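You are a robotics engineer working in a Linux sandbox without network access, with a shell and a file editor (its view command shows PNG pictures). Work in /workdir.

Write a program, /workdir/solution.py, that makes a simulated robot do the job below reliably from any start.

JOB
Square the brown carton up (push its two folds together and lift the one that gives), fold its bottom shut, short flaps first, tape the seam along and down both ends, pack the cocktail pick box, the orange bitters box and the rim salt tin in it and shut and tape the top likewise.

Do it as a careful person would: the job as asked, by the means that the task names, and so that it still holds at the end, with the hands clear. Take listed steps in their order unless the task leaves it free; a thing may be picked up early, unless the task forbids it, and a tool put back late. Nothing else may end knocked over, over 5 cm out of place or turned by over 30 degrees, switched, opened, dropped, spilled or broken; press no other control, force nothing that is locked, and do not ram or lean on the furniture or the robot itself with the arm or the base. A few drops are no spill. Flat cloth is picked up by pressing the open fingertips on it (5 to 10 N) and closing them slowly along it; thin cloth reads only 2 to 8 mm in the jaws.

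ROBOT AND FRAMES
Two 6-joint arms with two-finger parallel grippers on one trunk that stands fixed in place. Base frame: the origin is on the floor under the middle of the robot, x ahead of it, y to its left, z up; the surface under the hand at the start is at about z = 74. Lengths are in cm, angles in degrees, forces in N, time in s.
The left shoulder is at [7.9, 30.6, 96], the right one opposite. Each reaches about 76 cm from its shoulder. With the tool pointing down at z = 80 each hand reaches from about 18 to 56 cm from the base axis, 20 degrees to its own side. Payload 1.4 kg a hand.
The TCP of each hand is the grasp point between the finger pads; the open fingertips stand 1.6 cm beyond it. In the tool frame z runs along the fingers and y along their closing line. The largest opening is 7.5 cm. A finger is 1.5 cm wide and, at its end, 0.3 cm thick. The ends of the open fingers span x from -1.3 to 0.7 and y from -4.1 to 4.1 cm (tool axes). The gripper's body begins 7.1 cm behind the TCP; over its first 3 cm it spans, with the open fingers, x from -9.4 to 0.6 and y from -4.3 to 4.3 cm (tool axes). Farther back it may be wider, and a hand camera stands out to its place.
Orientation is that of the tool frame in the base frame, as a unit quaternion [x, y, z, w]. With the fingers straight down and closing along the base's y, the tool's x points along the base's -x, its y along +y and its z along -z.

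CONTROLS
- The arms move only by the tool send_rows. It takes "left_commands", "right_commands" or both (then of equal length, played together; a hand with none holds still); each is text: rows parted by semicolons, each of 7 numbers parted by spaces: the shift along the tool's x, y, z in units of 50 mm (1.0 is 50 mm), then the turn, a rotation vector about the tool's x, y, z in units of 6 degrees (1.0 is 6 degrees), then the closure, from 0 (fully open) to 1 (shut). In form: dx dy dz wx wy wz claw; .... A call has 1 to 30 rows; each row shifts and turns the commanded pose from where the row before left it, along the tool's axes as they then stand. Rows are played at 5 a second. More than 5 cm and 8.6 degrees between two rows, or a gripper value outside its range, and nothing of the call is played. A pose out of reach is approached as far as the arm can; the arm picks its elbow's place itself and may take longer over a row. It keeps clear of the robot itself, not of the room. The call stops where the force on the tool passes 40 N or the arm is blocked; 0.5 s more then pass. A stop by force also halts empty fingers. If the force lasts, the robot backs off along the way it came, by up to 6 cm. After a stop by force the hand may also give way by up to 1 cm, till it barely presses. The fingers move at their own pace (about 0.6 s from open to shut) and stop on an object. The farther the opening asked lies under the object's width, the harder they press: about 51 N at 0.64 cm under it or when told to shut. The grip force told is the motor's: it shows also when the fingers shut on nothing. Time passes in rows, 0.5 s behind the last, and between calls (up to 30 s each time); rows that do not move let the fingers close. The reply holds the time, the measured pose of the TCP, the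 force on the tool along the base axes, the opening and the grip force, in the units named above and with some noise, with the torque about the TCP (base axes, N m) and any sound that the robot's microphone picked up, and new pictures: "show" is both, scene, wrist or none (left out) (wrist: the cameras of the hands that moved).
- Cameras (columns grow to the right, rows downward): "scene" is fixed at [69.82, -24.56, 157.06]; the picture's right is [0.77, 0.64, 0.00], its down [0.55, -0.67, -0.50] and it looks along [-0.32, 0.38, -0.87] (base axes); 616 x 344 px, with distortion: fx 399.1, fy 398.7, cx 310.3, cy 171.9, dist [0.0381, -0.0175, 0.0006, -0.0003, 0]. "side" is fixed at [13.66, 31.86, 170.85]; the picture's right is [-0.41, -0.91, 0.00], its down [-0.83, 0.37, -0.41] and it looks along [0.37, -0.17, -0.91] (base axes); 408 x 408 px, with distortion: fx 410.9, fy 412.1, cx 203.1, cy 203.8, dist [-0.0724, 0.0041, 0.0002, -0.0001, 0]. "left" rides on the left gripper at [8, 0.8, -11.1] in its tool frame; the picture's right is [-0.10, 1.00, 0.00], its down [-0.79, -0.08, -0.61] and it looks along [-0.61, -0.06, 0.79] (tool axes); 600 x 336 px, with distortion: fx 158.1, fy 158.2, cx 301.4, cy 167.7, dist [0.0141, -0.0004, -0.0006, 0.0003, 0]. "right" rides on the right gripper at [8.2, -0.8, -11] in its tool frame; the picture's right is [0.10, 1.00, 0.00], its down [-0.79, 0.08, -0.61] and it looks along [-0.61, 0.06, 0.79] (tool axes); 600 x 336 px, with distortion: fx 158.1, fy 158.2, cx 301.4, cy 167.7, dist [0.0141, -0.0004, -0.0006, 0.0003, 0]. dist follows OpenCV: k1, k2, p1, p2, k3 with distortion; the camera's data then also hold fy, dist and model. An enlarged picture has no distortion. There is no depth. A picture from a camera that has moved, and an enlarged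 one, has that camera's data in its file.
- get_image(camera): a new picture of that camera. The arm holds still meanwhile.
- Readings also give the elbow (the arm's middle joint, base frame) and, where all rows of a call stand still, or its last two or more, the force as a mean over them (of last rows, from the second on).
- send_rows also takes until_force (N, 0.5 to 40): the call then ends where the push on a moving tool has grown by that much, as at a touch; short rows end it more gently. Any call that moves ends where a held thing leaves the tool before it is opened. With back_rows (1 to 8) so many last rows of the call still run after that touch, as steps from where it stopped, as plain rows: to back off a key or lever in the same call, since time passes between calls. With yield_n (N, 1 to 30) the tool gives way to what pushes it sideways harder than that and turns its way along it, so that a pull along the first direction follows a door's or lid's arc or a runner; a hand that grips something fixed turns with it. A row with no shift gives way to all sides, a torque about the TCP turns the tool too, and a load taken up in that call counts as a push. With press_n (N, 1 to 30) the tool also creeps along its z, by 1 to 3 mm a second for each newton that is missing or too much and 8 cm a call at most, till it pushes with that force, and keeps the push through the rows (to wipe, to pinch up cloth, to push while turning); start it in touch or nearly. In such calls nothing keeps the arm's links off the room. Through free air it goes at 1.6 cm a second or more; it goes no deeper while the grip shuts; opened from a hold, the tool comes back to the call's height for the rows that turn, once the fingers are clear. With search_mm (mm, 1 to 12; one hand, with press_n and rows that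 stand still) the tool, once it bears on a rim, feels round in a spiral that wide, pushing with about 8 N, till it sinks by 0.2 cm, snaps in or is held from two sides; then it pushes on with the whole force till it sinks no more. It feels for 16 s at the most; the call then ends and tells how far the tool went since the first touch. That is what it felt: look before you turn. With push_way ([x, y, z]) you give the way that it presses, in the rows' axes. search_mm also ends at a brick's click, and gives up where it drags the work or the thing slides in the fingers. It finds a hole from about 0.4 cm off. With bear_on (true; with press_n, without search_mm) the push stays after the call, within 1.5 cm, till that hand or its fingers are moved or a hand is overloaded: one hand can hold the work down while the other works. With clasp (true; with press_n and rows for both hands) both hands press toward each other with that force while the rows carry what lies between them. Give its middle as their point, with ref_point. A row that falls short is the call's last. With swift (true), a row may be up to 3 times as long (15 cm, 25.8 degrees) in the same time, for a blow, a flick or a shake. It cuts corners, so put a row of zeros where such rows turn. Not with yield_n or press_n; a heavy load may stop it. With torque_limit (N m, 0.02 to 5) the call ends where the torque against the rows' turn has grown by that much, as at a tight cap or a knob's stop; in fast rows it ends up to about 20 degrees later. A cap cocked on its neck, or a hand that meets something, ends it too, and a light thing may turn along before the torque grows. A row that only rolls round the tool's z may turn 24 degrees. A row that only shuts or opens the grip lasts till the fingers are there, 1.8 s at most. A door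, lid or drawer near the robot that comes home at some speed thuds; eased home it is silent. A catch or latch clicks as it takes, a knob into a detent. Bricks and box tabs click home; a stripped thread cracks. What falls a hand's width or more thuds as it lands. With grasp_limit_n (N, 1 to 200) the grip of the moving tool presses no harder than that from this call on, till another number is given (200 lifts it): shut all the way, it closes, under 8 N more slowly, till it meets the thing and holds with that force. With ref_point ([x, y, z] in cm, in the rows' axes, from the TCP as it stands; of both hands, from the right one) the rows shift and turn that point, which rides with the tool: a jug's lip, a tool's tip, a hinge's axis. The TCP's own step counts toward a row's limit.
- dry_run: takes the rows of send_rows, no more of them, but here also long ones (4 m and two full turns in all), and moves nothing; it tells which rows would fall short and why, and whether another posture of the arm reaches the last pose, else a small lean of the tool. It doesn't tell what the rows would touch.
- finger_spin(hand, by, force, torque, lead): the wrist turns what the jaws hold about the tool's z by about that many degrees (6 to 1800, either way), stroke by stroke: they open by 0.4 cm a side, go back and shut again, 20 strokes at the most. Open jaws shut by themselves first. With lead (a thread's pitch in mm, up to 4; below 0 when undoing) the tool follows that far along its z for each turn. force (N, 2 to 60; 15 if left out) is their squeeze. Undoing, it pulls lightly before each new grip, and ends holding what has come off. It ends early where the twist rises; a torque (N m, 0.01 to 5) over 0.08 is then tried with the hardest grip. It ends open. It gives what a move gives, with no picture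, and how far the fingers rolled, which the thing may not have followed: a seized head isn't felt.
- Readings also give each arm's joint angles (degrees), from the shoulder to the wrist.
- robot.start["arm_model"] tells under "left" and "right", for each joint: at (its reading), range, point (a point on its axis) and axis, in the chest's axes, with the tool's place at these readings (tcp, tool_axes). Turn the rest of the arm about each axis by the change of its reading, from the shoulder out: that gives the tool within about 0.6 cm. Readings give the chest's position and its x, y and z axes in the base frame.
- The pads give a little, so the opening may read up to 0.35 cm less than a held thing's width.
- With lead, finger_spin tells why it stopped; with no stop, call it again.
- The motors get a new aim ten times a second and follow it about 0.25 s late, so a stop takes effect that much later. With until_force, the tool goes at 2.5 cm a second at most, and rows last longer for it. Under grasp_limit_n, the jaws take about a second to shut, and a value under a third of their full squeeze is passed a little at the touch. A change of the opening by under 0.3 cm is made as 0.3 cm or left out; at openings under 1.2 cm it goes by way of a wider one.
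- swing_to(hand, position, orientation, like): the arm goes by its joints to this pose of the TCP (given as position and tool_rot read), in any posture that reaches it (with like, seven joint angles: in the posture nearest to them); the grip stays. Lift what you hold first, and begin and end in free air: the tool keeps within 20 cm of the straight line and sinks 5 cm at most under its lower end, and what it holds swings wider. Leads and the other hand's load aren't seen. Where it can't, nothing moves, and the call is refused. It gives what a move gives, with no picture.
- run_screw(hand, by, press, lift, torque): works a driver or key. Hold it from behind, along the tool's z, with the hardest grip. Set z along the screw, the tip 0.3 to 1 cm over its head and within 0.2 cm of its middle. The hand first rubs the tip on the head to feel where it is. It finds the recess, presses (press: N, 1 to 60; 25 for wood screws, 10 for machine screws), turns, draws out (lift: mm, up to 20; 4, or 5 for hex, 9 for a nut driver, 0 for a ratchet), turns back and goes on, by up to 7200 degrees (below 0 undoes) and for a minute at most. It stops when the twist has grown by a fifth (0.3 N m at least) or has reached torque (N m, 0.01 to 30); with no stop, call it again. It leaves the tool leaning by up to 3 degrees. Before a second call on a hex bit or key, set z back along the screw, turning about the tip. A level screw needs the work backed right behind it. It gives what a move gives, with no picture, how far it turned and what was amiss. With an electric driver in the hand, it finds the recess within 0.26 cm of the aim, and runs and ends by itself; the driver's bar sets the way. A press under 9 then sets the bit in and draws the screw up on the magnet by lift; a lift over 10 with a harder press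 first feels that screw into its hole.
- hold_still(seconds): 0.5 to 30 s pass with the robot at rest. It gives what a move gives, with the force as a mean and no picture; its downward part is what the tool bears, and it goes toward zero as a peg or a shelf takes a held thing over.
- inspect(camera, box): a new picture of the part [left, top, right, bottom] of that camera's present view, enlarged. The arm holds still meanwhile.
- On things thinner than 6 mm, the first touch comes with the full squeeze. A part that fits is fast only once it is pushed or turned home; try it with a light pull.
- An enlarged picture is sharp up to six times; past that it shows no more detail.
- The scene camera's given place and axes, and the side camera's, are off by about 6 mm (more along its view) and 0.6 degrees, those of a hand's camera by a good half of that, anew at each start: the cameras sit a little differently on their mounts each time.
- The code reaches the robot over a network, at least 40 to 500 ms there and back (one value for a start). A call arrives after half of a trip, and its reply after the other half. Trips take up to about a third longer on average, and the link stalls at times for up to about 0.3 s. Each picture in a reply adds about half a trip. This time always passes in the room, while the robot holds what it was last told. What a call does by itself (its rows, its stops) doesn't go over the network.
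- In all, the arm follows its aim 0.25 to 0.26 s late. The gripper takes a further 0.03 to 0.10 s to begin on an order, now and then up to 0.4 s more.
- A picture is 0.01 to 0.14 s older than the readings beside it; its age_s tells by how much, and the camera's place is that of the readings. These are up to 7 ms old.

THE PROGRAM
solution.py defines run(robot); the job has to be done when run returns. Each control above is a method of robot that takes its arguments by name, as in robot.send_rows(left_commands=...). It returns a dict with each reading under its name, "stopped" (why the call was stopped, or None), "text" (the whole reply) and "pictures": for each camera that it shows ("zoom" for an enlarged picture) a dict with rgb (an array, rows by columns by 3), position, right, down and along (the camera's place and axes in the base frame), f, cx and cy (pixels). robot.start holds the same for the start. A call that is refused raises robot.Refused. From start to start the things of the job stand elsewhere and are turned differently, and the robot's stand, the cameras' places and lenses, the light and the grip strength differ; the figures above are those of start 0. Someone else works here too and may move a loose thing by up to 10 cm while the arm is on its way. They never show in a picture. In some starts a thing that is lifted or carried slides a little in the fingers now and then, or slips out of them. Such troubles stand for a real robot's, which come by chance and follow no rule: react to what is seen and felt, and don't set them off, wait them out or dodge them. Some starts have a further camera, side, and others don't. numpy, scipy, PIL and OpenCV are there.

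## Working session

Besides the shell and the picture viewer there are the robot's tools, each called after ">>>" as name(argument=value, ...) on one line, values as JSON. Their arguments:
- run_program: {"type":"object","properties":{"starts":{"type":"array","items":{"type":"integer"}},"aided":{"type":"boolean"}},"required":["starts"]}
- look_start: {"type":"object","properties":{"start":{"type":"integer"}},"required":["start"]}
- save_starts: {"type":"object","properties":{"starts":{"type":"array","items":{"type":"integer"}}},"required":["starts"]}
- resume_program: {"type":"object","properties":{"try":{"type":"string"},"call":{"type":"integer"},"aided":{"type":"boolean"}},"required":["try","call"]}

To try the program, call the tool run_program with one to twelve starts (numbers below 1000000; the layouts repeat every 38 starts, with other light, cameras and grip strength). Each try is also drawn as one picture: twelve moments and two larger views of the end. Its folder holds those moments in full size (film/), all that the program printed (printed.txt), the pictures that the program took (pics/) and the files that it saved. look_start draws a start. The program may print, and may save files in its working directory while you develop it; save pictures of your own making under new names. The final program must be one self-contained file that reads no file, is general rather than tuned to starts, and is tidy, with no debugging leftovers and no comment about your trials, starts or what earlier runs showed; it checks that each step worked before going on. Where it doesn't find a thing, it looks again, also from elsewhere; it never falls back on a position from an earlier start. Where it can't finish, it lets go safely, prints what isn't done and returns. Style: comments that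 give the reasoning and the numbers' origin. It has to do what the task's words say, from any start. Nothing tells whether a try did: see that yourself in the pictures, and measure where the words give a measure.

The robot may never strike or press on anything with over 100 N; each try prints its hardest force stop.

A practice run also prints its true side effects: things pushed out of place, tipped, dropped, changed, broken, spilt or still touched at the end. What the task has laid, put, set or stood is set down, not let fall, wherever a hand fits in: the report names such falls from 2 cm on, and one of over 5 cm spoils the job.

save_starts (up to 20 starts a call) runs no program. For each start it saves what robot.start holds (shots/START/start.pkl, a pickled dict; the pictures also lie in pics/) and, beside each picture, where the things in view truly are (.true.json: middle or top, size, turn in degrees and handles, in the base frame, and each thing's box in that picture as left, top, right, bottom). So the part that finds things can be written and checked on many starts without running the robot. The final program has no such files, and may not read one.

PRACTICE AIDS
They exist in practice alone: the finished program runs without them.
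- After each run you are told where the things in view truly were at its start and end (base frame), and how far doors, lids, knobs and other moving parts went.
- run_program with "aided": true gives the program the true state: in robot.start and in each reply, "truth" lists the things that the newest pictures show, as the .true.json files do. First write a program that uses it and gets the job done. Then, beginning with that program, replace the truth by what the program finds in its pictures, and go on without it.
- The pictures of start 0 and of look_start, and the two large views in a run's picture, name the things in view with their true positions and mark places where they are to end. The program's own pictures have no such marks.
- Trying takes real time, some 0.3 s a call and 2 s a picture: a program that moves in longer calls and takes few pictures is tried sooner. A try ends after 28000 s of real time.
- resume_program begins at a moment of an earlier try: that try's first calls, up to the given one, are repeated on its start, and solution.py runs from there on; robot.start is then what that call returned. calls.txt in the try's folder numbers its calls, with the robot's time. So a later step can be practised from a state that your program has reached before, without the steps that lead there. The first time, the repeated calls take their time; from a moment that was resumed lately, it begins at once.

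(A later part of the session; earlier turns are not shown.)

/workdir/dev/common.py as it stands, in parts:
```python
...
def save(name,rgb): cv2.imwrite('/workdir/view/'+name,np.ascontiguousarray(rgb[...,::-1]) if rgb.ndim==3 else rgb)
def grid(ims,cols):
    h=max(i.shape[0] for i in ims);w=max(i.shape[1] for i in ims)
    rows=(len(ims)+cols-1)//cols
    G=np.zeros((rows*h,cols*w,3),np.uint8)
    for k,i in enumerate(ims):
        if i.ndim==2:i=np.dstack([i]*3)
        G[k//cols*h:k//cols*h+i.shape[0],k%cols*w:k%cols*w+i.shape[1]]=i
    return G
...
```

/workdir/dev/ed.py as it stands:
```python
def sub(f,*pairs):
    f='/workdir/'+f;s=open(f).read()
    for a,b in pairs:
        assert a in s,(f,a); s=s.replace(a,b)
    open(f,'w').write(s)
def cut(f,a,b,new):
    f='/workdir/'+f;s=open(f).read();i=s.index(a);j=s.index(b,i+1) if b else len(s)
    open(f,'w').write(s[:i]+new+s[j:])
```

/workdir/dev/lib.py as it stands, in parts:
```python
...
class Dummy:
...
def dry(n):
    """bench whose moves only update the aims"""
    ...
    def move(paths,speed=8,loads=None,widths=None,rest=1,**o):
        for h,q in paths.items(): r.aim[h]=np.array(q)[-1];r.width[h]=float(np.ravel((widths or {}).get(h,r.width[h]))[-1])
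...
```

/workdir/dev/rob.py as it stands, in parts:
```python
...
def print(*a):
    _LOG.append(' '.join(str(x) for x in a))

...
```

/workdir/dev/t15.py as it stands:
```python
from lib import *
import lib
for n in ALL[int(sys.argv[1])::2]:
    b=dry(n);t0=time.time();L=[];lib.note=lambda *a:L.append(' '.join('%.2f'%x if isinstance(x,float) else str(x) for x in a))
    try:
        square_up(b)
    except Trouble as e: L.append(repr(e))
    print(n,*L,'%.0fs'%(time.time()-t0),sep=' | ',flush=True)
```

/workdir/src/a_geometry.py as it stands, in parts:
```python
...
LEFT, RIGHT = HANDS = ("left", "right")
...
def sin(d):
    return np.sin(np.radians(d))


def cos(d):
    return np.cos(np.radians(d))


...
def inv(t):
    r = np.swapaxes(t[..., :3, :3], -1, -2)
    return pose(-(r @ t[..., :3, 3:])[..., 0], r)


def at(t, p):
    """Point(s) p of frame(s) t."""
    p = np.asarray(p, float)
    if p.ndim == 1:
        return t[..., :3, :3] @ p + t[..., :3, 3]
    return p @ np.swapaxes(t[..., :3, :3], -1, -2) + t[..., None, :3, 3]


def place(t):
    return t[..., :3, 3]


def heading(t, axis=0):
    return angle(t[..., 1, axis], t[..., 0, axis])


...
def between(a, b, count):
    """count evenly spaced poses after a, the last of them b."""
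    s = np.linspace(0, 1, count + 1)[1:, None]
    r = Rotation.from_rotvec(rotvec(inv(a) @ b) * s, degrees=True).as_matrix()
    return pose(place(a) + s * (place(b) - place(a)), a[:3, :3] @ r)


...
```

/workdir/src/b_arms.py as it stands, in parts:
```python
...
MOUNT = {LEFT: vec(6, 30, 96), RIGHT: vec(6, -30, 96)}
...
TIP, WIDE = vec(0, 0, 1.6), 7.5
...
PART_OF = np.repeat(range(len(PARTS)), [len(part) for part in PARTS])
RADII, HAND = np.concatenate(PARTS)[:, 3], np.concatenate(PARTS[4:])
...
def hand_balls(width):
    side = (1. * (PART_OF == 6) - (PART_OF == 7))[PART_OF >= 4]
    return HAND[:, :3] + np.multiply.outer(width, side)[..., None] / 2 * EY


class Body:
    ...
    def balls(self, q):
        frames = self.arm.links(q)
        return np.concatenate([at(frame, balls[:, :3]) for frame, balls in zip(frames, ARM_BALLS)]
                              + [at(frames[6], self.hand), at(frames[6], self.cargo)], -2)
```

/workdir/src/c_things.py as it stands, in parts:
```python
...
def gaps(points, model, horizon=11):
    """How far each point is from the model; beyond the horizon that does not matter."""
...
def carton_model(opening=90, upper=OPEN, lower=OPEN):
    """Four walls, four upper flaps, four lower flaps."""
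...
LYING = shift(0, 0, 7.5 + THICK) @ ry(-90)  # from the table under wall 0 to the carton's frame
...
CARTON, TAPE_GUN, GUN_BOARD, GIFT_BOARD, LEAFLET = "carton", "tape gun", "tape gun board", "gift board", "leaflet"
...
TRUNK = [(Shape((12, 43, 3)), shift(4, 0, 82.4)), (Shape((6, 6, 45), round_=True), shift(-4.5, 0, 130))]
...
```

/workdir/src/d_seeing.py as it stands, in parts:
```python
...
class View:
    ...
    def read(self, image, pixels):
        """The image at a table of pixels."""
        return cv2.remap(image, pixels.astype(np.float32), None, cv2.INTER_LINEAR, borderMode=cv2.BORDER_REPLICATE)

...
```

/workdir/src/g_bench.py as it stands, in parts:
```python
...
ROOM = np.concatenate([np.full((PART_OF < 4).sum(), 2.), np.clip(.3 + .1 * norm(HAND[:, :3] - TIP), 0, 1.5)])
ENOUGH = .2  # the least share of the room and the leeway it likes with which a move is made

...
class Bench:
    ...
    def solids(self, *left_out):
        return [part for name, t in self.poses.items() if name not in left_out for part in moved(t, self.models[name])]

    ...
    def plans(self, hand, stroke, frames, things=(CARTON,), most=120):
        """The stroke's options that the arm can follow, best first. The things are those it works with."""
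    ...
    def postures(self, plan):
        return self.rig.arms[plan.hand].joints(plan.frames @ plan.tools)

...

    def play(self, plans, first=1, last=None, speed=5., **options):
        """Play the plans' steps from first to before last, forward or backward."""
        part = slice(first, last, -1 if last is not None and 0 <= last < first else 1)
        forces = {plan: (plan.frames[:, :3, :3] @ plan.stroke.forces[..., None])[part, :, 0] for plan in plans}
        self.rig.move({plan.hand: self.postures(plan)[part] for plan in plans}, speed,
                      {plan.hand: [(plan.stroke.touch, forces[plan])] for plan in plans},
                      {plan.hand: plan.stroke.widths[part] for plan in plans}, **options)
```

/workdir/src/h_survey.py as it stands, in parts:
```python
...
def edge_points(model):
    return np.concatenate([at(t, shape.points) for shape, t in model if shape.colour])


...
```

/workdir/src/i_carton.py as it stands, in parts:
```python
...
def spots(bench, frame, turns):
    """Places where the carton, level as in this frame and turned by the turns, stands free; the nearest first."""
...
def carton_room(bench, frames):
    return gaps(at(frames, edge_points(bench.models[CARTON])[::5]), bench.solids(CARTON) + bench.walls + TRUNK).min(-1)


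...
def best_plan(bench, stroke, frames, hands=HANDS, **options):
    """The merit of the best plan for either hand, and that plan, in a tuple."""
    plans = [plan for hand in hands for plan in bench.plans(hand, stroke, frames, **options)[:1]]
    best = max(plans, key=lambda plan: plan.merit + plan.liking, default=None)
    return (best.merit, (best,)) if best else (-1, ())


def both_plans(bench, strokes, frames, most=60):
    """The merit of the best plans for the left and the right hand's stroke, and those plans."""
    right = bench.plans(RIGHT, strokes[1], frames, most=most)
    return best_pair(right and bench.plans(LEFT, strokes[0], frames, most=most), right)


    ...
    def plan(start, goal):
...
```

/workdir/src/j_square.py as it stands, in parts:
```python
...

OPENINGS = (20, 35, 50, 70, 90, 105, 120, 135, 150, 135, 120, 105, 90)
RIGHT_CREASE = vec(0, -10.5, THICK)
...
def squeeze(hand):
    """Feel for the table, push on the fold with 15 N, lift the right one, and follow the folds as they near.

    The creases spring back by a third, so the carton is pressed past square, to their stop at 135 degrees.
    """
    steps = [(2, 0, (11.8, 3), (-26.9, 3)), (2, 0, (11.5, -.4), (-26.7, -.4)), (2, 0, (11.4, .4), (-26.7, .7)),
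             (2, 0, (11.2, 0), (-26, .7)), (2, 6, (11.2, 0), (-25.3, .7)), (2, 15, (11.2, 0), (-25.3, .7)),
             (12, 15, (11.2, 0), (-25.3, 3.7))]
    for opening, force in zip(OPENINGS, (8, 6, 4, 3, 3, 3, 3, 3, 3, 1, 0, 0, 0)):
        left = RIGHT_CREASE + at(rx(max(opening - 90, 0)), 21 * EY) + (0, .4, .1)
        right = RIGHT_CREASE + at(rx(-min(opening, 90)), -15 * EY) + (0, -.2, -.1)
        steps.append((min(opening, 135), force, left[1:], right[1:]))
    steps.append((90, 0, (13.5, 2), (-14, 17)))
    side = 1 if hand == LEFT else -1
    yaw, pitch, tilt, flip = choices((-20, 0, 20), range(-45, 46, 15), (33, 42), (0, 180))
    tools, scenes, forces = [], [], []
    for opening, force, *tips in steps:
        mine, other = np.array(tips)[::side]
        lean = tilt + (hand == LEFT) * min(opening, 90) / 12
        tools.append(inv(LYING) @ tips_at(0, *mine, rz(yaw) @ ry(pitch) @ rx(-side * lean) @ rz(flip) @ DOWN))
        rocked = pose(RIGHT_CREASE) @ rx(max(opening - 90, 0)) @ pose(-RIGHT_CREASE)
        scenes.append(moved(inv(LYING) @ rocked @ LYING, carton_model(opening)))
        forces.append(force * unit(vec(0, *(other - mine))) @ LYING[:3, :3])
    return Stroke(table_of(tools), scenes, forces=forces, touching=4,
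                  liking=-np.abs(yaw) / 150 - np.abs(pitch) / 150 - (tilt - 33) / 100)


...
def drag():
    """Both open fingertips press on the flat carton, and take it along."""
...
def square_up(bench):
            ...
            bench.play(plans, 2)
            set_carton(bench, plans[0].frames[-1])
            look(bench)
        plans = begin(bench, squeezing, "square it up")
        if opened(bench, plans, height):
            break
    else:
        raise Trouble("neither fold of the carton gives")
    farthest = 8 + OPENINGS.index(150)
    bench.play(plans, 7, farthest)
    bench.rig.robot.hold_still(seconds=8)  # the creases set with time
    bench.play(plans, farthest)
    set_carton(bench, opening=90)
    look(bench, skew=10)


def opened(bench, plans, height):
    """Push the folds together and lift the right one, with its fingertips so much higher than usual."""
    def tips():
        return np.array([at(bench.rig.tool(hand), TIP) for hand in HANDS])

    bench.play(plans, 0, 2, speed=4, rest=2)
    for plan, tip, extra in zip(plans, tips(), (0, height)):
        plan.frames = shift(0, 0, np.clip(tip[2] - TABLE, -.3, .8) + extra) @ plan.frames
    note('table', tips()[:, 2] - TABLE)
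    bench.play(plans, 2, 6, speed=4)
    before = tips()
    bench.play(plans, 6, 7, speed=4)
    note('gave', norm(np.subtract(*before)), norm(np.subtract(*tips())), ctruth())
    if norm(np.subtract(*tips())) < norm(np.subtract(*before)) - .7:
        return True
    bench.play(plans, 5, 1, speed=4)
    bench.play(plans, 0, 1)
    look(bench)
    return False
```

```bash
cd /workdir && cat src/d_seeing.py src/h_survey.py
```

```text
# ---------------------------------------------------------------- seeing

class View:
    """A picture, the camera's pose as told and as found (eye), and how the robot stood."""

    def __init__(self, camera, picture, stance):
        self.camera, self.stance = camera, stance
        self.rgb = np.array(picture["rgb"], np.float32)
        # Where the red is burnt out, it is restored as for brown: as far over green as that is over blue.
        red, green, blue = self.rgb.transpose(2, 0, 1)
        red += np.clip((red - 240) / 10, 0, 1) * np.maximum(2 * green - blue - red, 0)
        soft = cv2.GaussianBlur(self.rgb, (0, 0), .8) + 6
        self.chroma = -1.5 * np.diff(soft) / soft.sum(-1, keepdims=True)
        axes = np.column_stack([picture[k] for k in ("right", "down", "along")])
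        self.eye = self.told = pose(picture["position"], Rotation.from_matrix(axes).as_matrix())
        self.focus = vec(picture["f"], picture.get("fy", picture["f"]))
        self.centre = vec(picture["cx"], picture["cy"]) - .5  # counted from the first pixel's middle
        self.lens = picture.get("dist", [0] * 5)
        self.balls = self.radii = None

    def settle(self, arms, seats):
        """Place the camera and the robot's balls by a calibration."""
        if self.camera in HANDS:
            self.eye = hand_eye(arms[self.camera], self.stance[self.camera][0], self.told)
        else:
            self.eye = self.told @ nudge(seats[self.camera])
        balls = np.concatenate([Body(arms[hand], width).balls(read + arms[hand].misreading(read))
                                for hand, (read, width) in self.stance.items()])
        radii = np.tile(RADII, 2)
        away = norm(balls - place(self.eye)) > radii + 2.5  # the rest is this very camera's housing
        self.balls, self.radii = balls[away], radii[away] + .3
        return self

    def project(self, points, eye=None):
        eye = self.eye if eye is None else eye
        local = (points - place(eye)) @ eye[:3, :3]
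        depth = np.maximum(local[..., 2], .25 * norm(local[..., :2]) + 1e-6)  # behind: off the picture
        x, y = local[..., 0] / depth, local[..., 1] / depth
        k1, k2, p1, p2, k3 = self.lens
        r = np.minimum(x * x + y * y, 1.3 * dot(self.centre, self.centre) / self.focus[0] ** 2)
        scale = 1 + r * (k1 + r * (k2 + r * k3)) + 2 * (p1 * y + p2 * x)
        return self.centre + self.focus * np.stack([x * scale + p2 * r, y * scale + p1 * r], -1)

    def read(self, image, pixels):
        """The image at a table of pixels."""
        return cv2.remap(image, pixels.astype(np.float32), None, cv2.INTER_LINEAR, borderMode=cv2.BORDER_REPLICATE)

    def shows(self, points, others=()):
        """Which of the points are in the picture, and behind neither the robot nor the others."""
        pixels, eye = self.project(points), place(self.eye)
        seen = ((pixels > 3) & (pixels < vec(*self.rgb.shape[1::-1]) - 4)).all(-1)
        rays, balls = points[seen] - eye, self.balls - eye
        along = (unit(rays) @ balls.T).astype(np.float32)
        hidden = ((along > np.sqrt(dot(balls, balls) - self.radii ** 2)) & (along < norm(rays)[:, None])).any(1)
        seen[seen] = ~hidden & (first_hit(eye, rays, TRUNK + list(others)) > 1)
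        return seen


def hand_eye(arm, read, told):
    """Where a hand's camera truly is when the motors read so and it is told to be there."""
    return arm.tool(read + arm.misreading(read)) @ inv(Arm(arm.hand).tool(read)) @ told @ arm.camera_seat


def first_hit(eye, rays, model):
    nearest = np.full(len(rays), np.inf)
    for shape, t in model:
        nearest = np.minimum(nearest, shape.hit((eye - place(t)) @ t[:3, :3], rays @ t[:3, :3]))
    return nearest


def likeness(chroma, colour):
    """1 at the colour, falling to 0 at 65 % of its distance from grey."""
    colour = np.asarray(colour)
    return np.clip(2 - norm(chroma - colour) / (.325 * norm(colour)), 0, 1)


class Outline:
    """Points on the edges at which a view should show a model against another colour."""

    def __init__(self, view, model, others=()):
        self.view, eye, rows = view, place(view.eye), []
        for i, (shape, t) in enumerate(model):
            if shape.colour is None:
                continue
            sight = unit((eye - place(t)) @ t[:3, :3] - shape.points)
            rim = dot(sight, shape.face_a) * dot(sight, shape.face_b) < 0
            local, out = shape.points[rim], unit(np.cross(sight, shape.ways)[rim])
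            out *= np.sign(dot(out, (shape.face_a + shape.face_b)[rim]))[:, None]
            rows.append(np.column_stack([np.full(len(local), i), local, at(t, local), out @ t[:3, :3].T,
                                         shape.ways[rim] @ t[:3, :3].T, np.tile(shape.colour, (len(local), 1))]))
        rows = np.concatenate(rows)
        points, out = rows[:, 4:7], rows[:, 7:10]
        solids = list(model) + list(others)
        keep = view.shows(points + .05 * out, solids)
        for colour in {shape.colour for shape, _ in model} - {None}:
            alike = [(shape, t) for shape, t in solids if shape.colour == colour]
            mine = keep & (rows[:, 13:] == colour).all(1)
            for step in (.2, .8):
                keep[mine] &= np.isinf(first_hit(eye, (points + step * out)[mine] - eye, alike))
        part, self.local, self.points, self.out, ways, self.colour = np.split(rows[keep], (1, 4, 7, 10, 13), 1)
        self.part = part[:, 0].astype(int)
        self.pixels = view.project(self.points)
        along = unit(view.project(self.points + .05 * ways) - self.pixels)
        self.normal = along[:, ::-1] * (1, -1)
        scale = dot(view.project(self.points + .05 * self.out) - self.pixels, self.normal) / .05
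        self.normal *= np.sign(scale)[:, None]
        self.scale = np.abs(scale)  # pixels per cm
        self.found = np.zeros(len(self.part), bool)

    def match(self, reach):
        """Move each pixel, by up to reach cm along its normal, to where the model's colour ends."""
        if not len(self.part):
            return self
        view, index = self.view, np.arange(len(self.part))
        blur = np.maximum(1.2, .1 * self.scale)[:, None] * self.normal
        steps = np.linspace(-1, 1, 41) * np.maximum(reach * self.scale, 1.5)[:, None]
        line = self.pixels[:, None] + steps[..., None] * self.normal[:, None]
        inside, outside = [norm(view.read(view.chroma, line + s * blur[:, None]) - self.colour[:, None])
                           / norm(self.colour)[:, None] for s in (-1.4, 1.4)]
        contrast = np.minimum(outside, 1) - np.maximum(inside, .15)
        best = (contrast * (1 - .35 * np.abs(np.linspace(-1, 1, 41)))).argmax(1)
        self.found = contrast[index, best] > .2
        # Chromaticity leans toward the brighter side, so the exact place is that of the raw colours' step.
        fine = np.linspace(-2.2, 2.2, 23)
        pixels = line[index, best]
        for _ in range(2):
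            profile = view.read(view.rgb, pixels[:, None] + fine[:, None] * blur[:, None])
            tint = dot(np.diff(profile), self.colour[:, None])
            rise = np.maximum(np.diff(tint, axis=1), 0) ** 2 + 1e-9
            pixels = pixels + blur * (rise @ (fine[1:] - .1) / rise.sum(1))[:, None]
        self.pixels = pixels
        return self

    def misses(self, model, eye=None):
        """How far, in cm, the model's edges lie from the pixels that were found."""
        t = np.array([t for _, t in model])[self.part]
        points = (t[:, :3, :3] @ self.local[..., None])[..., 0] + place(t)
        return (dot(self.view.project(points, eye) - self.pixels, self.normal) / self.scale)[self.found]


def solve(misses, x, spread, scale, noise=.15):
    """One robust Gauss-Newton step. x is expected near 0, within spread; misses beyond scale fade out."""
    e = misses(x)
    slopes = np.array([(misses(x + d) - e) / .01 for d in .01 * np.eye(len(x))]).T
    prior, step = np.diag((noise / np.asarray(spread, float)) ** 2), 0 * x
    for widen in (3, 2, 1.4, 1, 1, 1):
        weight = 1 / (1 + ((e + slopes @ step) / (scale * widen)) ** 2) ** 2
        step = -np.linalg.solve(slopes.T @ (slopes * weight[:, None]) + prior, slopes.T @ (weight * e) + prior @ x)
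    return x + step


def fit(build, spread, views, others=(), reaches=(1.5, .8, .4, .3)):
    """The parameters x for which the model build(x) matches the views.

    Also returns the share and the number of the outline's points that agree to 2 mm.
    """
    x = np.zeros(len(spread))
    for reach in reaches:
        outlines = [Outline(view, build(x), others).match(reach) for view in views]

        def misses(x):
            model = build(x)
            return np.concatenate([outline.misses(model) for outline in outlines])

        x = solve(misses, x, spread, reach / 2)
    agreed = int((np.abs(misses(x)) < .2).sum())
    return x, agreed / max(1, sum(len(outline.part) for outline in outlines)), agreed


def ground(middle, radius, height):
    """A square table of points, 1 cm apart, at one height."""
    steps = np.arange(-radius, radius + 1.)
    return np.stack(np.broadcast_arrays(middle[0] + steps[:, None], middle[1] + steps, height), -1)


def chart(views, points, colour, others=()):
    """How much of the colour the views show at the points, on average; a little where none sees."""
    total, count = .1, .3
    for view in views:
        seen = view.shows(points, others)
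        total, count = total + seen * likeness(view.read(view.chroma, view.project(points)), colour), count + seen
    return total / count


def guesses(model, views, middle, radius, turns, others=(), count=4):
    """Poses around the middle at which level slices through a model have its colours, and the rim has not."""
    size = int(max(norm(at(t, shape.points)[:, :2]).max() for shape, t in model if shape.colour)) + 4
    slices = {(shape.colour, round(at(t, shape.points)[:, 2].max())): at(t, shape.points)[:, 2].max()
              for shape, t in model if shape.colour}
    scores = 0
    for (colour, _), height in slices.items():
        found = chart(views, ground(middle, radius + size, middle[2] + height), colour, others)
        alike = [part for part in model if part[0].colour == colour]
        layer = []
        for turn in turns:
            distance = gaps(ground((0, 0), size, height), moved(rz(turn), alike))
            inside, rim = distance < .5, (distance > 1.2) & (distance < 3.2)
            stencil = inside / inside.sum() - rim / rim.sum()
            layer.append(cv2.filter2D(found, -1, stencil * np.sqrt(inside.sum()))[size:-size, size:-size])
        scores = scores + np.array(layer)
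    poses = []
    for _ in range(count):
        k, i, j = np.unravel_index(scores.argmax(), scores.shape)
        poses.append(pose(middle + vec(i - radius, j - radius, 0)) @ rz(turns[k]))
        scores[np.abs(wrap(np.array(turns) - turns[k])) < 25, max(i - 3, 0):i + 4, max(j - 3, 0):j + 4] = -np.inf
    return poses


def slid(t, x):
    """The pose t, shifted by x[:2] and turned by x[2] on the table."""
    return pose(place(t) + (x[0], x[1], 0), rz(x[2])[:3, :3] @ t[:3, :3])


def find(model, views, middle, radius, turns, others=()):
    """The best pose for a thing that lies somewhere around the middle, and the share of its outline that agrees."""
    results = []
    for guess in guesses(model, views, middle, radius, turns, others):
        x, share, count = fit(lambda x: moved(slid(guess, x), model), (2, 2, 10), views, others)
        results.append((count / (count / max(share, .01) + 15), slid(guess, x)))
        if results[-1][0] > .7:
            break
    return max(results, key=lambda result: result[0])[::-1]


# ---------------------------------------------------------------- the survey

CAMERA = shift(8, 0, -11) @ ry(-37.5) @ rz(90)  # a hand's camera in the tool's frame


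def lookouts(bench, hand, middle, count):
    """Postures, as unlike each other as may be, in which the hand's camera looks down at the middle."""
    rig = bench.rig
    q = bench.random.uniform(LOW + 12, HIGH - 12, (200000, 6))
    q[:, 0] = angle(*(middle - MOUNT[hand])[1::-1]) + q[:, 0] / 3
    eyes = rig.arms[hand].tool(q) @ CAMERA
    x, y, z = at(inv(eyes), middle).T
    # The fingers fill the lower half of the picture.
    aimed = (np.abs(x) < .7 * z) & (np.abs(y + .45 * z) < .22 * z) & (z > 23) & (z < 45)
    sights = place(eyes) - middle
    q = q[aimed & (unit(sights)[:, 2] > .65) & (gaps(middle + sights / 4, TRUNK) > 3)]
    q = q[bench.room(hand)(q) > 3.5]
    chosen = list(q[:1])
    while len(chosen) < min(count, len(q)):
        chosen.append(q[norm((q[:, None] - chosen) / q.std(0)).min(1).argmax()])
    return chosen


def tour(bench, hand, middle, count):
    views, postures = [], lookouts(bench, hand, middle, count)
    while postures:
        bench.go(hand, postures.pop(norm(postures - bench.rig.aim[hand]).argmin()))
        views.append(bench.rig.view(hand))
    bench.go(hand, PARKED)
    return views


def aligned(view, flat):
    """The flat carton's outline in a view whose camera may be several degrees off; None if it does not show."""
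    seeming, _ = find(FLAT, [view], place(flat), 8, heading(flat) + np.arange(-12, 13, 6))
    view.eye = flat @ inv(seeming) @ view.eye
    view.balls = at(flat @ inv(seeming), view.balls)
    model = moved(flat, FLAT)
    for reach in (1.5, .8, .4, .3):
        outline = Outline(view, model).match(reach)
        x = solve(lambda x: outline.misses(model, view.eye @ nudge(x)), np.zeros(6), (2, 2, 2, 4, 4, 4), reach / 2)
        view.balls = at(view.eye @ nudge(x) @ inv(view.eye), view.balls)
        view.eye = view.eye @ nudge(x)
    agreed = (np.abs(outline.misses(model)) < .2).sum()
    return outline if agreed > max(50, .65 * len(outline.part)) else None


def adjust(bench, outlines, names, scales):
    """Fit the arms' faults, the fixed cameras' seats and the named things' places to the outlines."""
    rig, poses = bench.rig, [bench.poses[name] for name in names]
    cameras = list(HANDS) + list(rig.seats)
    x = [rig.arms[hand].faults - FAULTS for hand in HANDS] + list(rig.seats.values()) + [np.zeros(3 * len(names))]
    cuts = np.cumsum([len(part) for part in x])[:-1]
    spread = np.concatenate(2 * [FAULT_SPREADS] + len(rig.seats) * [(.6, .6, 1, .6, .6, .6)] + len(names) * [(3, 3, 10)])

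    @functools.cache
    def model(slides):
        return [part for name, t, slide in zip(names, poses, np.reshape(slides, (-1, 3)))
                for part in moved(slid(t, slide), bench.models[name])]

    @functools.cache
    def seen_by(camera, faults, slides):
        mine = [outline for outline in outlines if outline.view.camera == camera]
        if not mine:
            return []
        told = np.array([outline.view.told for outline in mine])
        if camera in HANDS:
            read = np.array([outline.view.stance[camera][0] for outline in mine])
            eyes = hand_eye(Arm(camera, FAULTS + faults), read, told)
        else:
            eyes = told @ nudge(faults)
        return np.concatenate([outline.misses(model(slides), eye) for outline, eye in zip(mine, eyes)])

    def misses(x):
        *faults, slides = map(tuple, np.split(x, cuts))
        return np.concatenate([seen_by(camera, mine, slides) for camera, mine in zip(cameras, faults)])

    x = np.concatenate(x)
    for scale in scales:
        x = solve(misses, x, spread, scale, noise=.7)  # neighbouring points err alike, so each counts for little
    left, right, *seats, slides = np.split(x, cuts)
    rig.recalibrate({LEFT: FAULTS + left, RIGHT: FAULTS + right}, dict(zip(rig.seats, seats)))
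    bench.poses.update({name: slid(t, slide) for name, t, slide in zip(names, poses, slides.reshape(-1, 3))})


def refine(bench, views, reaches):
    names = [name for name in bench.poses if name != LEAFLET]
    for reach in reaches:
        model, others = bench.solids(LEAFLET), bench.solids(*names)
        outlines = [Outline(view.settle(bench.rig.arms, bench.rig.seats), model, others).match(reach) for view in views]
        adjust(bench, outlines, names, [reach / 2])
    for view in views:
        view.settle(bench.rig.arms, bench.rig.seats)


def edge_points(model):
    return np.concatenate([at(t, shape.points) for shape, t in model if shape.colour])


def top_view(views, points):
    """The median colour that the views show at the points (0 where none does), and how many do."""
    seen = np.array([view.shows(points) for view in views])
    colours = np.sort([view.read(view.rgb, view.project(points)) for view in views] * seen[..., None], 0)
    count = seen.sum(0)
    return np.take_along_axis(colours, -1 - count[None, ..., None] // 2, 0)[0] + 5, count


def find_room(bench, views, free):
    """Find the two walls of the table's corner and the leaflet. Returns the direction toward the back wall."""
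    points = ground((40, 0), 85, TABLE)
    top, count = top_view(views, points)
    near = gaps(points, bench.solids())
    grey = np.median(top[(near > 1.5) & (near < 5) & (count > 2)], 0)
    shades = np.where(count[..., None] > 1, top / grey, np.nan)
    paint = (shades[..., 2] / shades[..., 1]).clip(1.08, 1.25)
    rise = np.nan_to_num(np.stack(np.gradient(paint), -1))

    def wall(direction):
        """The line, beyond what is known to be free, at which the table gives way to blue paint."""
        way = vec(cos(direction), sin(direction), 0)
        nearest = int((free @ way).max())
        sums = np.bincount(np.maximum(np.int32(points @ way + .5) - nearest, 0).ravel(), (rise @ way[:2]).ravel(), 2)[1:]
        return sums.max(), nearest + 1 + sums.argmax()

    lines, ahead = [wall(direction) for direction in range(360)], int(heading(bench.poses[CARTON]))
    back = max(range(ahead - 55, ahead + 56), key=lambda direction: lines[direction][0] + lines[direction + 90][0])
    bench.walls = [beyond(direction, lines[direction][1]) for direction in (back, back + 90)]

    # The leaflet's foot is a white bar, 44 cm long, with grey table before it and at both its ends.
    white = np.nan_to_num(shades.min(-1) - 1).clip(0, .6)
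    possible = (gaps(points, bench.walls) > 10) & (at(rz(-back), points - place(bench.poses[CARTON]))[..., 0] > 10)
    best = []
    for turn in range(back - 50, back + 51, 2):
        x, y, _ = at(rz(-turn), ground((0, 0), 28, 0)).transpose(2, 0, 1)
        bar = (np.abs(x - 1.5) < 1.5) & (np.abs(y) < 22)
        rim = (np.abs(x + 1) < 2.5) & (np.abs(y) < 27) & ((x < -.5) | (np.abs(y) > 23))
        scores = possible * cv2.filter2D(white, -1, bar / bar.sum() - rim / rim.sum())
        best.append((scores.max(), turn, points.reshape(-1, 3)[scores.argmax()]))
    _, turn, foot = max(best)
    bench.poses[LEAFLET] = pose(foot) @ rz(turn) @ shift(-1, 0, 0)  # its lowest strip lies in shadow
    return back


def find_things(bench, views):
    """Add those of the gun, the goods and their boards that show in the views.

    Returns the likeliest places of those that do not show well enough.
    """
    middle, missing = at(bench.poses[CARTON], FLAT_MIDDLE), {}
    for name in (PICKS, SALT, BITTERS, TAPE_GUN):
        if name not in bench.poses:
            t, share = find(MODELS[name], views, middle + (BOARD + RESTS[name]) * EZ, 62, TURNS[name], bench.solids())
            note(name, share)
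            if share > .3:
                bench.poses[name] = t
            else:
                missing[name] = place(t)
    for name, load in ((GUN_BOARD, TAPE_GUN), (GIFT_BOARD, PICKS)):
        if not missing:
            near = vec(*place(bench.poses[load])[:2], TABLE + BOARD / 2)
            bench.poses[name], _ = find(MODELS[name], views, near, 12, range(0, 180, 8), bench.solids())
    return missing


def survey(bench):
    """Find everything, and learn from the pictures how far the arms are from where they are read."""
    rig = bench.rig
    free = [bench.body(hand).balls(q) for hand in HANDS for q in (rig.aim[hand], PARKED)]
    rig.move({hand: [PARKED] for hand in HANDS}, 22)
    views = [rig.view(camera) for camera in rig.seats]
    flat, share = find(FLAT, views[:1], vec(35, 0, TABLE), 45, range(-80, 81, 8))
    bench.poses[CARTON], bench.models[CARTON] = flat, FLAT
    # Until the room is known, the arms stay high over ground that is known to be free.
    free = np.concatenate(free + [edge_points(moved(flat, FLAT)), list(itertools.product((-6, 14), (-41, 41), [0]))])
    bench.walls = [beyond(a, (free @ (cos(a), sin(a), 0)).max() + 7) for a in range(0, 360, 20)]
    bench.walls += moved(shift(0, 0, 7), TABLE_TOP)
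    middle = at(flat, FLAT_MIDDLE)
    views += [view for hand in HANDS for view in tour(bench, hand, middle, 10)]
    outlines = [outline for outline in (aligned(view, flat) for view in views) if outline]
    for hand in 2 * HANDS:
        if sum(outline.view.camera == hand for outline in outlines) < 5:
            views += (more := tour(bench, hand, middle, 6))
            outlines += [outline for outline in (aligned(view, flat) for view in more) if outline]
    if min(sum(outline.view.camera == hand for outline in outlines) for hand in HANDS) < 3:
        raise Trouble("the flat carton is not found")
    adjust(bench, outlines, [CARTON], (3, 1, .3))
    refine(bench, views, (1.5, 1, .4))

    back = find_room(bench, views, free)
    room, front = rz(back), at(rz(-back), edge_points(bench.solids()))[:, 0].min()
    # In the side wall, from 30 cm before the table, is a door, which needs 17 cm of room.
    side_wall = at(inv(room) @ bench.walls[1][1], -50 * EX)[1]
    walls = bench.walls + [(Shape((50, 17, 100)), room @ shift(front - 32 - 50, side_wall, 100))]
    bench.walls = walls + moved(shift(0, 0, 10), TABLE_TOP)
    missing = {}
    for aside, deeper in ((33, 3), (45, 10), (25, 20)):
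        count = len(views)
        for target in [middle + at(room, (deeper, side * aside, 0)) for side in (1, -1)] + list(missing.values()):
            views += tour(bench, LEFT if at(inv(room), target - middle)[1] > 0 else RIGHT, target, 3)
        missing = find_things(bench, views[:22:3] + views[count:])
        if not missing:
            break
    else:
        raise Trouble("not found: " + ", ".join(missing))
    refine(bench, views, (.8, .4, .3))
    # The table reaches at least as far as what lies on it. Past the job's things, others may lie.
    lying = at(inv(room), edge_points(bench.solids(TAPE_GUN)))
    bench.off_table = [beyond(back + 180, -lying[:, 0].min())]
    bench.walls = walls + [(Shape((200, 50, 6)), room @ shift(0, lying[:, 1].min() - 62, TABLE + 6))]
    set_carton(bench, bench.poses[CARTON] @ LYING)
```

```bash
cd /workdir/dev && cat t14.py B y1.py ed.py; cat > t16.py <<'E'
from lib import *
b=dry(0)
for h in HANDS:
    s=squeeze(h);print(h,s.tools.shape,s.merit)
    print(len(b.plans(h,s,b.poses[CARTON])))
print(b.poses[CARTON])
E
python3 t16.py
```

```text
from lib import *
import sys
GUN_BALLS=np.array([(3.3+3*cos(a),.75+3*sin(a),-.2,2.9) for a in range(0,360,45)]+beads((-14,-1.7,0,1.7),(-4,-1.7,0,1.7),4)+[(9.5,-2,0,2.7),(13,-4.3,0,2.5)])
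SEAM=shift(0,0,5.22)@rz(90);UP=aligned_to(-EZ,EY)
def tape(H,part):
    a,b=choices((0,12,25),(-50,-60,-72))
    path=[[(-14.5,-4.7,a),(-12,-4.7,a),(-12,0,a),(-10,1.2,a),(-7,1.2,a),(-4,1.2,a)],[(6,1.2,b*.8),(10,1.2,b),(12,0,b),(12,-4.7,b),(12,-4.7,-25+0*b),(15,-3,-25+0*b)]][part]
    T=table_of([SEAM@shift(s,0,z)@ry(-p)@UP@pose(-ROLLER)@H for s,z,p in path])
    return Stroke(T[::4],[carton_model(90,SHUT)]*6,2.2,cargo=np.column_stack([at(inv(H),GUN_BALLS[:,:3]),GUN_BALLS[:,3]]))
y,p,f=choices((3,6,8),range(-60,61,15),(0,180))
H1=Stroke(table_of([shift(0,y,5.3+z)@rz(90)@ry(p)@rz(f)@DOWN@pose(-TIP) for z in (8,5,3,1,0,0)]),[carton_model(90,SHUT)]*6,6)
x,y,a,t,r=choices((-5,0,5),(-8,-2),range(0,360,30),(15,40,60),range(0,360,45))
H2=Stroke(table_of([shift(x,y,5.3+z)@rz(a)@ry(t)@rz(r)@DOWN@pose(-TIP) for z in (2,0,0,0,0,0)]),[carton_model(90,SHUT)]*6,0)
print(len(H1.tools),len(H2.tools))
G={'rev':shift(-6.5,-1.7,0)@rz(180)@DOWN,'rev20':shift(-6.5,-1.7,0)@ry(-20)@rz(180)@DOWN,'nat0':shift(-7,-1.7,0)@DOWN,'nat20':shift(-6.5,-1.7,0)@ry(-20)@DOWN,'nat40':shift(-6,-1.7,0)@ry(-40)@DOWN}
foot=np.array([(x,y,0) for x in (-7.8,0,7.8) for y in (-10.8,-5,0,5,10.8)])
for n in ALL[int(sys.argv[1])::2]:
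    b=bench(n);x,y,a=choices(range(22,62,3),range(-40,41,3),range(0,360,15));K=shift(x,y,74.5)@rz(a);t0=time.time()
    K=K[(gaps(at(K,foot),b.solids(CARTON)+b.off_table+moved(shift(0,0,-8),TRUNK[:1])).min(1)>2)];out=[]
    for g,H in G.items():
        S=[tape(H,k) for k in (0,1)];good=[]
        K2=K@shift(0,0,12.2)
        for s in S: arm=b.rig.arms[RIGHT];K2=K2[arm.leeway(arm.joints(K2[:,None,None]@s.tools)).min(2).max(1)>3] if len(K2) else K2
        n2=len(K2)
        for k in K2[np.random.permutation(n2)[:60]]:
            m=1
            for s,h in zip(S,(H1,H2)):
                p=b.plans(RIGHT,s,k);m=min(m,best_pair(p,b.plans(LEFT,h,k,most=30))[0] if p else -1)
                if m<0: break
            if m>0: good.append((round(m,1),*place(k)[:2].astype(int),round(heading(k)+90)))
        out.append('%s %d %d %s'%(g,n2,len(good),' '.join(map(str,max(good))) if good else ''))
    print(n,len(K),' | '.join(out),'%.0fs'%(time.time()-t0),flush=True)
#!/usr/bin/env python3
"""B exp.py [run checkpoint]: src + hook + exp -> solution.py"""
import sys,glob,base64
s=''.join(open(f).read() for f in sorted(glob.glob('/workdir/src/*.py')))+open('/workdir/dev/hook.py').read()
state,call=None,0
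if len(sys.argv)>2:
    f=sorted(glob.glob(f'/workdir/runs/{sys.argv[2]}*/cp_{sys.argv[3]}_*.pkl'))[-1];state=base64.b64encode(open(f,'rb').read());call=int(f[:-4].split('_')[-1]);print(f)
s+=f'STATE={state!r}\nCALL={call}\nFROM={(sys.argv[3] if state else None)!r}\n'+open('/workdir/dev/'+sys.argv[1]).read()
compile(s,'s','exec');open('/workdir/solution.py','w').write(s)
def main(bench):
    survey(bench); checkpoint(bench,'survey')
    T=dict(SPY.truth);T['tape gun']=T['red tape gun']
    note([round(norm(place(t)[:2])-50) for _,t in bench.walls[:2]],heading(bench.walls[0][1]),*[(place(bench.poses[k])-T[k]['centre'])[:2] for k in MODELS if k in T],(at(bench.poses[LEAFLET],(9.65,0,0))-T['carton leaflet']['centre'])[:2])
def sub(f,*pairs):
    f='/workdir/'+f;s=open(f).read()
    for a,b in pairs:
        assert a in s,(f,a); s=s.replace(a,b)
    open(f,'w').write(s)
def cut(f,a,b,new):
    f='/workdir/'+f;s=open(f).read();i=s.index(a);j=s.index(b,i+1) if b else len(s)
    open(f,'w').write(s[:i]+new+s[j:])
left (0, 21, 4, 4) []
0
right (72, 21, 4, 4) [1.   1.   1.   1.   1.   1.   0.26 1.   1.   1.   1.   1.   1.   1.   1.   1.   1.   1.   1.   1.   1.   1.   1.   1.   1.   0.8  1.   0.72 1.   1.   1.   1.   1.   1.   1.   1.   1.   1.   1.
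 1.   1.   1.   0.72 1.   1.   1.   1.   0.8  1.   1.   1.   1.   1.   1.   1.   1.   1.   1.   1.   1.   1.   1.   1.   1.   1.   1.   0.26 1.   1.   1.   1.   1.  ]
30
[[ 0.    0.26 -0.97 41.28]
 [-0.    0.97  0.26 12.29]
 [ 1.    0.    0.   81.85]
 [ 0.    0.    0.    1.  ]]
```

```bash
cd /workdir/dev && cat > t16.py <<'E'
from lib import *
import lib
S=Stroke
class S2:
    def __init__(s,tools,scenes,**k):
        for i in range(tools.shape[1]):
            room=gaps(at(tools[:,i],hand_balls(0.)),scenes[i])-HAND[:,3]
            mine=np.flatnonzero(PART_OF>=4)
            shy=np.ones(len(RADII),bool)
            for f in (6,7): shy[np.flatnonzero(PART_OF==f)[:4]]=False
            m=(room/ROOM[mine])[:,shy[mine]]
            print(i,m.min(1).max(),m[m.min(1).argmax()].argmin(),at(LYING@tools[42,i],TIP),(LYING@tools[42,i])[:3,2])
lib.Stroke=S2
squeeze(LEFT)
E
python3 t16.py; cat e3.py
```

```text
0 7.698546113843417 8 [-0.  11.8  3. ] [ 0.   -0.67 -0.74]
1 4.478336762784136 22 [-0.  11.5 -0.4] [ 0.   -0.67 -0.74]
2 4.985770319527581 21 [ 0.  11.4  0.4] [ 0.   -0.67 -0.74]
3 4.478373592684367 21 [-0.  11.2  0. ] [ 0.   -0.67 -0.74]
4 4.478373592684367 21 [-0.  11.2  0. ] [ 0.   -0.67 -0.74]
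5 4.478373592684367 21 [-0.  11.2  0. ] [ 0.   -0.67 -0.74]
6 4.449984586149123 15 [-0.  11.2  0. ] [ 0.   -0.68 -0.73]
7 4.467763041945593 21 [-0.   10.9   0.45] [ 0.   -0.69 -0.72]
8 4.45579299582572 21 [-0.   10.9   0.45] [ 0.   -0.71 -0.71]
9 4.403576379606988 22 [-0.   10.9   0.45] [ 0.   -0.72 -0.69]
10 3.8175724577711083 22 [-0.   10.9   0.45] [ 0.   -0.74 -0.67]
11 3.42143921099886 16 [-0.   10.9   0.45] [ 0.   -0.76 -0.65]
12 3.4214392109988614 16 [-0.   10.18  5.89] [ 0.   -0.76 -0.65]
13 3.42143921099886 16 [-0.    8.09 10.95] [ 0.   -0.76 -0.65]
14 3.421439210998863 16 [-0.    4.75 15.3 ] [ 0.   -0.76 -0.65]
15 -1.1459891611727933 10 [-0.    0.4  18.64] [ 0.   -0.76 -0.65]
16 3.421439210998863 16 [-0.    4.75 15.3 ] [ 0.   -0.76 -0.65]
17 3.42143921099886 16 [-0.    8.09 10.95] [ 0.   -0.76 -0.65]
18 3.4214392109988614 16 [-0.   10.18  5.89] [ 0.   -0.76 -0.65]
19 3.42143921099886 16 [-0.   10.9   0.45] [ 0.   -0.76 -0.65]
20 6.137613440991742 20 [-0.  13.5  2. ] [ 0.   -0.76 -0.65]
def main(g):
    c = g.truth['brown carton']
    F = shift(c['centre'][0], c['centre'][1], TABLE) @ turn(EZ, c['yaw'] + 90)
    def pair(th, f):
        a, b = max(th - 90, 0), min(th, 90)
        A = vec(0, -10.5 + 21 * cos(a), .35 + 21 * sin(a)); C = vec(0, -10.5 - 15 * cos(b), .35 + 15 * sin(b))
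        way = F[:3, :3] @ unit(A - C)
        return (loaded('left', F @ tip(down(A + [0, .4, 0.1], side=-33 - min(th, 90) / 12)), -f * way), loaded('right', F @ tip(down(C + [0, -.2, -.1], side=33)), f * way))
    for th, f in [(20, 8), (35, 6), (50, 4), (70, 3), (90, 3), (100, 3), (110, 3), (120, 3), (130, 3), (130, 0), (120, 0), (110, 0), (100, 0), (90, 0)]:
        l, r = pair(th, f)
        g.move(left=l, right=r, speed=5, wait=1); g.tell('a%d' % th, c=1)
    g.move(left=shift(0, 2, 1) @ l, right=shift(0, -6, 2) @ r, speed=5); g.carton()
    g.note(g.robot.hold_still(seconds=20)); g.carton()
```

```bash
cd /workdir/dev && python3 - <<'E'
from ed import *
sub('src/j_square.py',("120, 135, 150, 135, 120","120, 135, 136, 135, 120"),("(8, 6, 4, 3, 3, 3, 3, 3, 3, 1, 0, 0, 0)","(8, 6, 4, 3, 3, 3, 3, 3, 12, 1, 0, 0, 0)"),("OPENINGS.index(150)","OPENINGS.index(136)"),("min(opening, 135), force","opening, force"))
cut('src/g_bench.py','    def play(self, plans',None,'''    def play(self, plans, part=slice(1, None), speed=5., **options):
        """Play that part of the plans' steps."""
        forces = {plan: (plan.frames[:, :3, :3] @ plan.stroke.forces[..., None])[part, :, 0] for plan in plans}
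        self.rig.move({plan.hand: self.postures(plan)[part] for plan in plans}, speed,
                      {plan.hand: [(plan.stroke.touch, forces[plan])] for plan in plans},
                      {plan.hand: plan.stroke.widths[part] for plan in plans}, **options)
''')
import re
for f in ('i_carton','j_square'):
    p=f'/workdir/src/{f}.py';s=open(p).read()
    s=s.replace('bench.play(plans, 5, 1, speed=4)','bench.play(plans, STEPS[5:1:-1], speed=4)')
    s=re.sub(r'bench\.play\(plans, (-?\w+), (-?\w+)([,)])',r'bench.play(plans, STEPS[\1:\2]\3',s)
    s=re.sub(r'bench\.play\(plans, (-?[a-z0-9]+)([,)])',r'bench.play(plans, STEPS[\1:]\2',s)
    s=s.replace('STEPS[0:','STEPS[:')
    open(p,'w').write(s)
sub('src/g_bench.py',("part=slice(1, None)","part=STEPS[1:]"),("ENOUGH = .2 ","STEPS = np.s_\nENOUGH = .2 "))
E
grep -n "bench.play" ../src/*.py; (python3 t15.py 0 & python3 t15.py 1; wait)
```

```text
../src/i_carton.py:143:    bench.play(plans, STEPS[:2], speed=4)
../src/i_carton.py:144:    bench.play(plans, STEPS[2:-2], speed=8)
../src/i_carton.py:145:    bench.play(plans, STEPS[-2:-1], speed=4)
../src/i_carton.py:147:    bench.play(plans, STEPS[-1:], speed=4)
../src/j_square.py:73:            bench.play(plans, STEPS[:2], speed=4)
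../src/j_square.py:74:            bench.play(plans, STEPS[2:])
../src/j_square.py:83:    bench.play(plans, STEPS[7:farthest])
../src/j_square.py:85:    bench.play(plans, STEPS[farthest:])
../src/j_square.py:95:    bench.play(plans, STEPS[:2], speed=4, rest=2)
../src/j_square.py:99:    bench.play(plans, STEPS[2:6], speed=4)
../src/j_square.py:101:    bench.play(plans, STEPS[6:7], speed=4)
../src/j_square.py:105:    bench.play(plans, STEPS[5:1:-1], speed=4)
../src/j_square.py:106:    bench.play(plans, STEPS[:1])
0 | square it up 0.75 ['left', 'right'] | 0s
13 | square it up 0.86 ['left', 'right'] | 0s
21 | square it up 0.86 ['left', 'right'] | 0s
7 | slide 0.53 0.86 [41.26  7.39 81.85] [41.    6.   81.85] | slide it 1.00 ['left'] | square it up 0.86 ['left', 'right'] | 3s
12 | slide -1 0.86 [32.01 25.32 81.85] [35.   30.   81.85] | slide it 1.00 ['left'] | square it up 0.86 ['left', 'right'] | 3s
3 | slide -1.94 0.86 [ 35.12 -16.06  81.85] [ 35.   -18.    81.85] | slide it 1.00 ['right'] | square it up 0.86 ['left', 'right'] | 2s
17 | slide -1.86 0.96 [27.77  2.5  81.85] [32.    3.   81.85] | slide it 1.00 ['left'] | square it up 0.96 ['left', 'right'] | 3s
28 | slide -1 0.86 [ 38.74 -27.08  81.85] [ 38.   -24.    81.85] | slide it 1.00 ['right'] | square it up 0.86 ['left', 'right'] | 1s
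22 | square it up 0.76 ['left', 'right'] | 0s
16 | slide -1 0.96 [30.9  29.59 81.85] [32.   30.   81.85] | slide it 1.00 ['left'] | square it up 0.96 ['left', 'right'] | 2s
9 | slide -1.96 0.20 [ 26.62 -16.46  81.85] False | Trouble('the hands cannot get at the carton to square it up') | 4s
35 | slide -1.96 0.20 [ 26.1  -17.91  81.85] False | Trouble('the hands cannot get at the carton to square it up') | 4s
```

```bash
cd /workdir/dev && cat > t16.py <<'E'
from lib import *
import lib
for n in (9,35):
    b=dry(n);K=b.poses[CARTON]
    S=spots(b,K,range(-60,61,10));print(len(S),carton_room(b,K),heading(K@inv(LYING)),{k:place(t)[:2] for k,t in b.poses.items()})
    print([len(b.plans(h,drag(),K)) for h in HANDS])
    for g in S[:12]:
        m,p=both_plans(b,[squeeze(h) for h in HANDS],g)
        room = gaps(at(g, edge_points(carton_model(45) + carton_model())), b.solids(CARTON) + TRUNK).min()
        way=between(K,g,7)
        print(place(g),heading(g@inv(LYING)),m,room,carton_room(b,way).min(),best_plan(b, drag(), np.concatenate([[K, K], way, [g]]), most=40)[0])
E
python3 t16.py
```

```text
204 4.1765075494624995 -49.00000000000001 {'carton': array([ 26.62, -16.46]), 'leaflet': array([ 45.38, -42.21]), 'tape gun': array([ -2.7, -53.6]), 'tape gun board': array([ -2.6, -54.1]), 'gift board': array([48.9, -1.6]), 'cocktail pick box': array([48.6, -1.2]), 'orange bitters box': array([43.7,  6.4]), 'rim salt tin': array([53.7, -9. ])}
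[52, 61]
[ 26.   -15.    81.85] -49.00000000000001 -1 -2.9328633981323264 4.1765075494624995 1.0
[ 26.   -18.    81.85] -49.00000000000001 -1 -2.9328633981323264 4.1765075494624995 1.0
[ 29.   -15.    81.85] -49.00000000000001 -1 -2.9328633981323264 4.1765075494624995 1.0
[ 29.   -18.    81.85] -49.00000000000001 -1 -2.9328633981323264 4.1765075494624995 1.0
[ 26.   -15.    81.85] -39.00000000000001 -1 -2.9328633981323264 4.1765075494624995 1.0
[ 26.   -15.    81.85] -59.00000000000001 -1 -2.9328633981323264 4.1765075494624995 1.0
[ 26.   -18.    81.85] -59.00000000000001 -1 -2.9328633981323264 4.1765075494624995 1.0
[ 26.   -18.    81.85] -39.00000000000001 -1 -2.9328633981323264 4.1765075494624995 1.0
[ 23.   -15.    81.85] -49.00000000000001 -1 -2.9328633981323264 4.1765075494624995 0.4856500432972538
[ 23.   -18.    81.85] -49.00000000000001 -1 -2.9328633981323264 4.1765075494624995 1.0
[ 29.   -15.    81.85] -59.00000000000001 -1 -2.9328633981323264 4.1765075494624995 1.0
[ 29.   -15.    81.85] -39.00000000000001 -1 -2.9328633981323264 2.598021235871075 1.0
163 2.578671786759788 -35.0 {'carton': array([ 26.1 , -17.91]), 'leaflet': array([ 46.37, -42.22]), 'tape gun': array([ -5.2, -48.4]), 'tape gun board': array([ -5.1, -49. ]), 'gift board': array([44.8,  3. ]), 'cocktail pick box': array([44.6,  3.4]), 'orange bitters box': array([42.1, 12.1]), 'rim salt tin': array([47.2, -5.5])}
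[62, 73]
[ 26.   -18.    81.85] -35.0 -1 -2.9328633981323264 2.5971831193644808 1.0
[ 26.   -18.    81.85] -45.0 -1 -2.9328633981323264 2.850621772788521 1.0
[ 26.   -18.    81.85] -54.99999999999999 -1 -2.9328633981323264 3.1138620107694743 1.0
[ 26.   -21.    81.85] -35.0 -1 -2.9328633981323264 2.965953672309406 1.0
[ 23.   -18.    81.85] -35.0 -1 -2.9328633981323264 2.853103306155059 1.0
[ 26.   -18.    81.85] -64.99999999999999 -1 -2.9328633981323264 3.295676688150748 0.9996994708646086
[ 26.   -15.    81.85] -45.0 -1 -2.9328633981323264 2.014633783693461 1.0
[ 29.   -21.    81.85] -35.0 -1 -2.9328633981323264 2.7873625176822694 1.0
[ 23.   -15.    81.85] -35.0 -1 -2.9328633981323264 2.2068079482564946 1.0
[ 26.   -21.    81.85] -45.0 -1 -2.9328633981323264 3.2351452389188986 1.0
[ 26.   -21.    81.85] -25.0 -1 -2.9328633981323264 2.720027635479231 1.0
[ 23.   -18.    81.85] -25.0 -1 -2.9328633981323264 2.5614101341741677 1.0
```

```bash
cd /workdir/dev && cat >> lib.py <<'E'
def top(b,extra=(),plans=(),sc=3.2):
    im=np.full((int(130*sc),int(160*sc),3),255,np.uint8)
    P=lambda p:np.int32(np.stack([(80-p[...,1])*sc,(105-p[...,0])*sc],-1))
    def draw(model,c):
        for sh,t in model:
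            if sh.round: pts=np.array([(sh.half[0]*cos(a),sh.half[0]*sin(a),z*sh.half[2]) for a in range(0,360,20) for z in (-1,1)])
            else: pts=np.array(list(itertools.product((-1,1),repeat=3)))*sh.half
            cv2.polylines(im,[cv2.convexHull(P(at(t,pts)))],True,c,1)
    draw(TRUNK,(0,0,0));draw(b.walls,(0,0,255));draw(b.off_table,(0,160,0));draw(b.solids(),(180,100,0));draw(extra,(255,0,0))
    for pl in plans:
        for p,r in zip(pl.balls[len(pl.balls)//2],pl.radii): cv2.circle(im,tuple(P(p).tolist()),int(r*sc),(120,120,120),1)
    for h in HANDS: cv2.circle(im,tuple(P(MOUNT[h]).tolist()),4,(0,0,0),-1)
    return im
E
cat > t16.py <<'E'
from lib import *
I=[]
for n in (9,35,3,28,0,16):
    b=dry(n);I.append(top(b))
save('p.png',grid(I,3))
E
python3 t16.py
```

```text
(no output)
```

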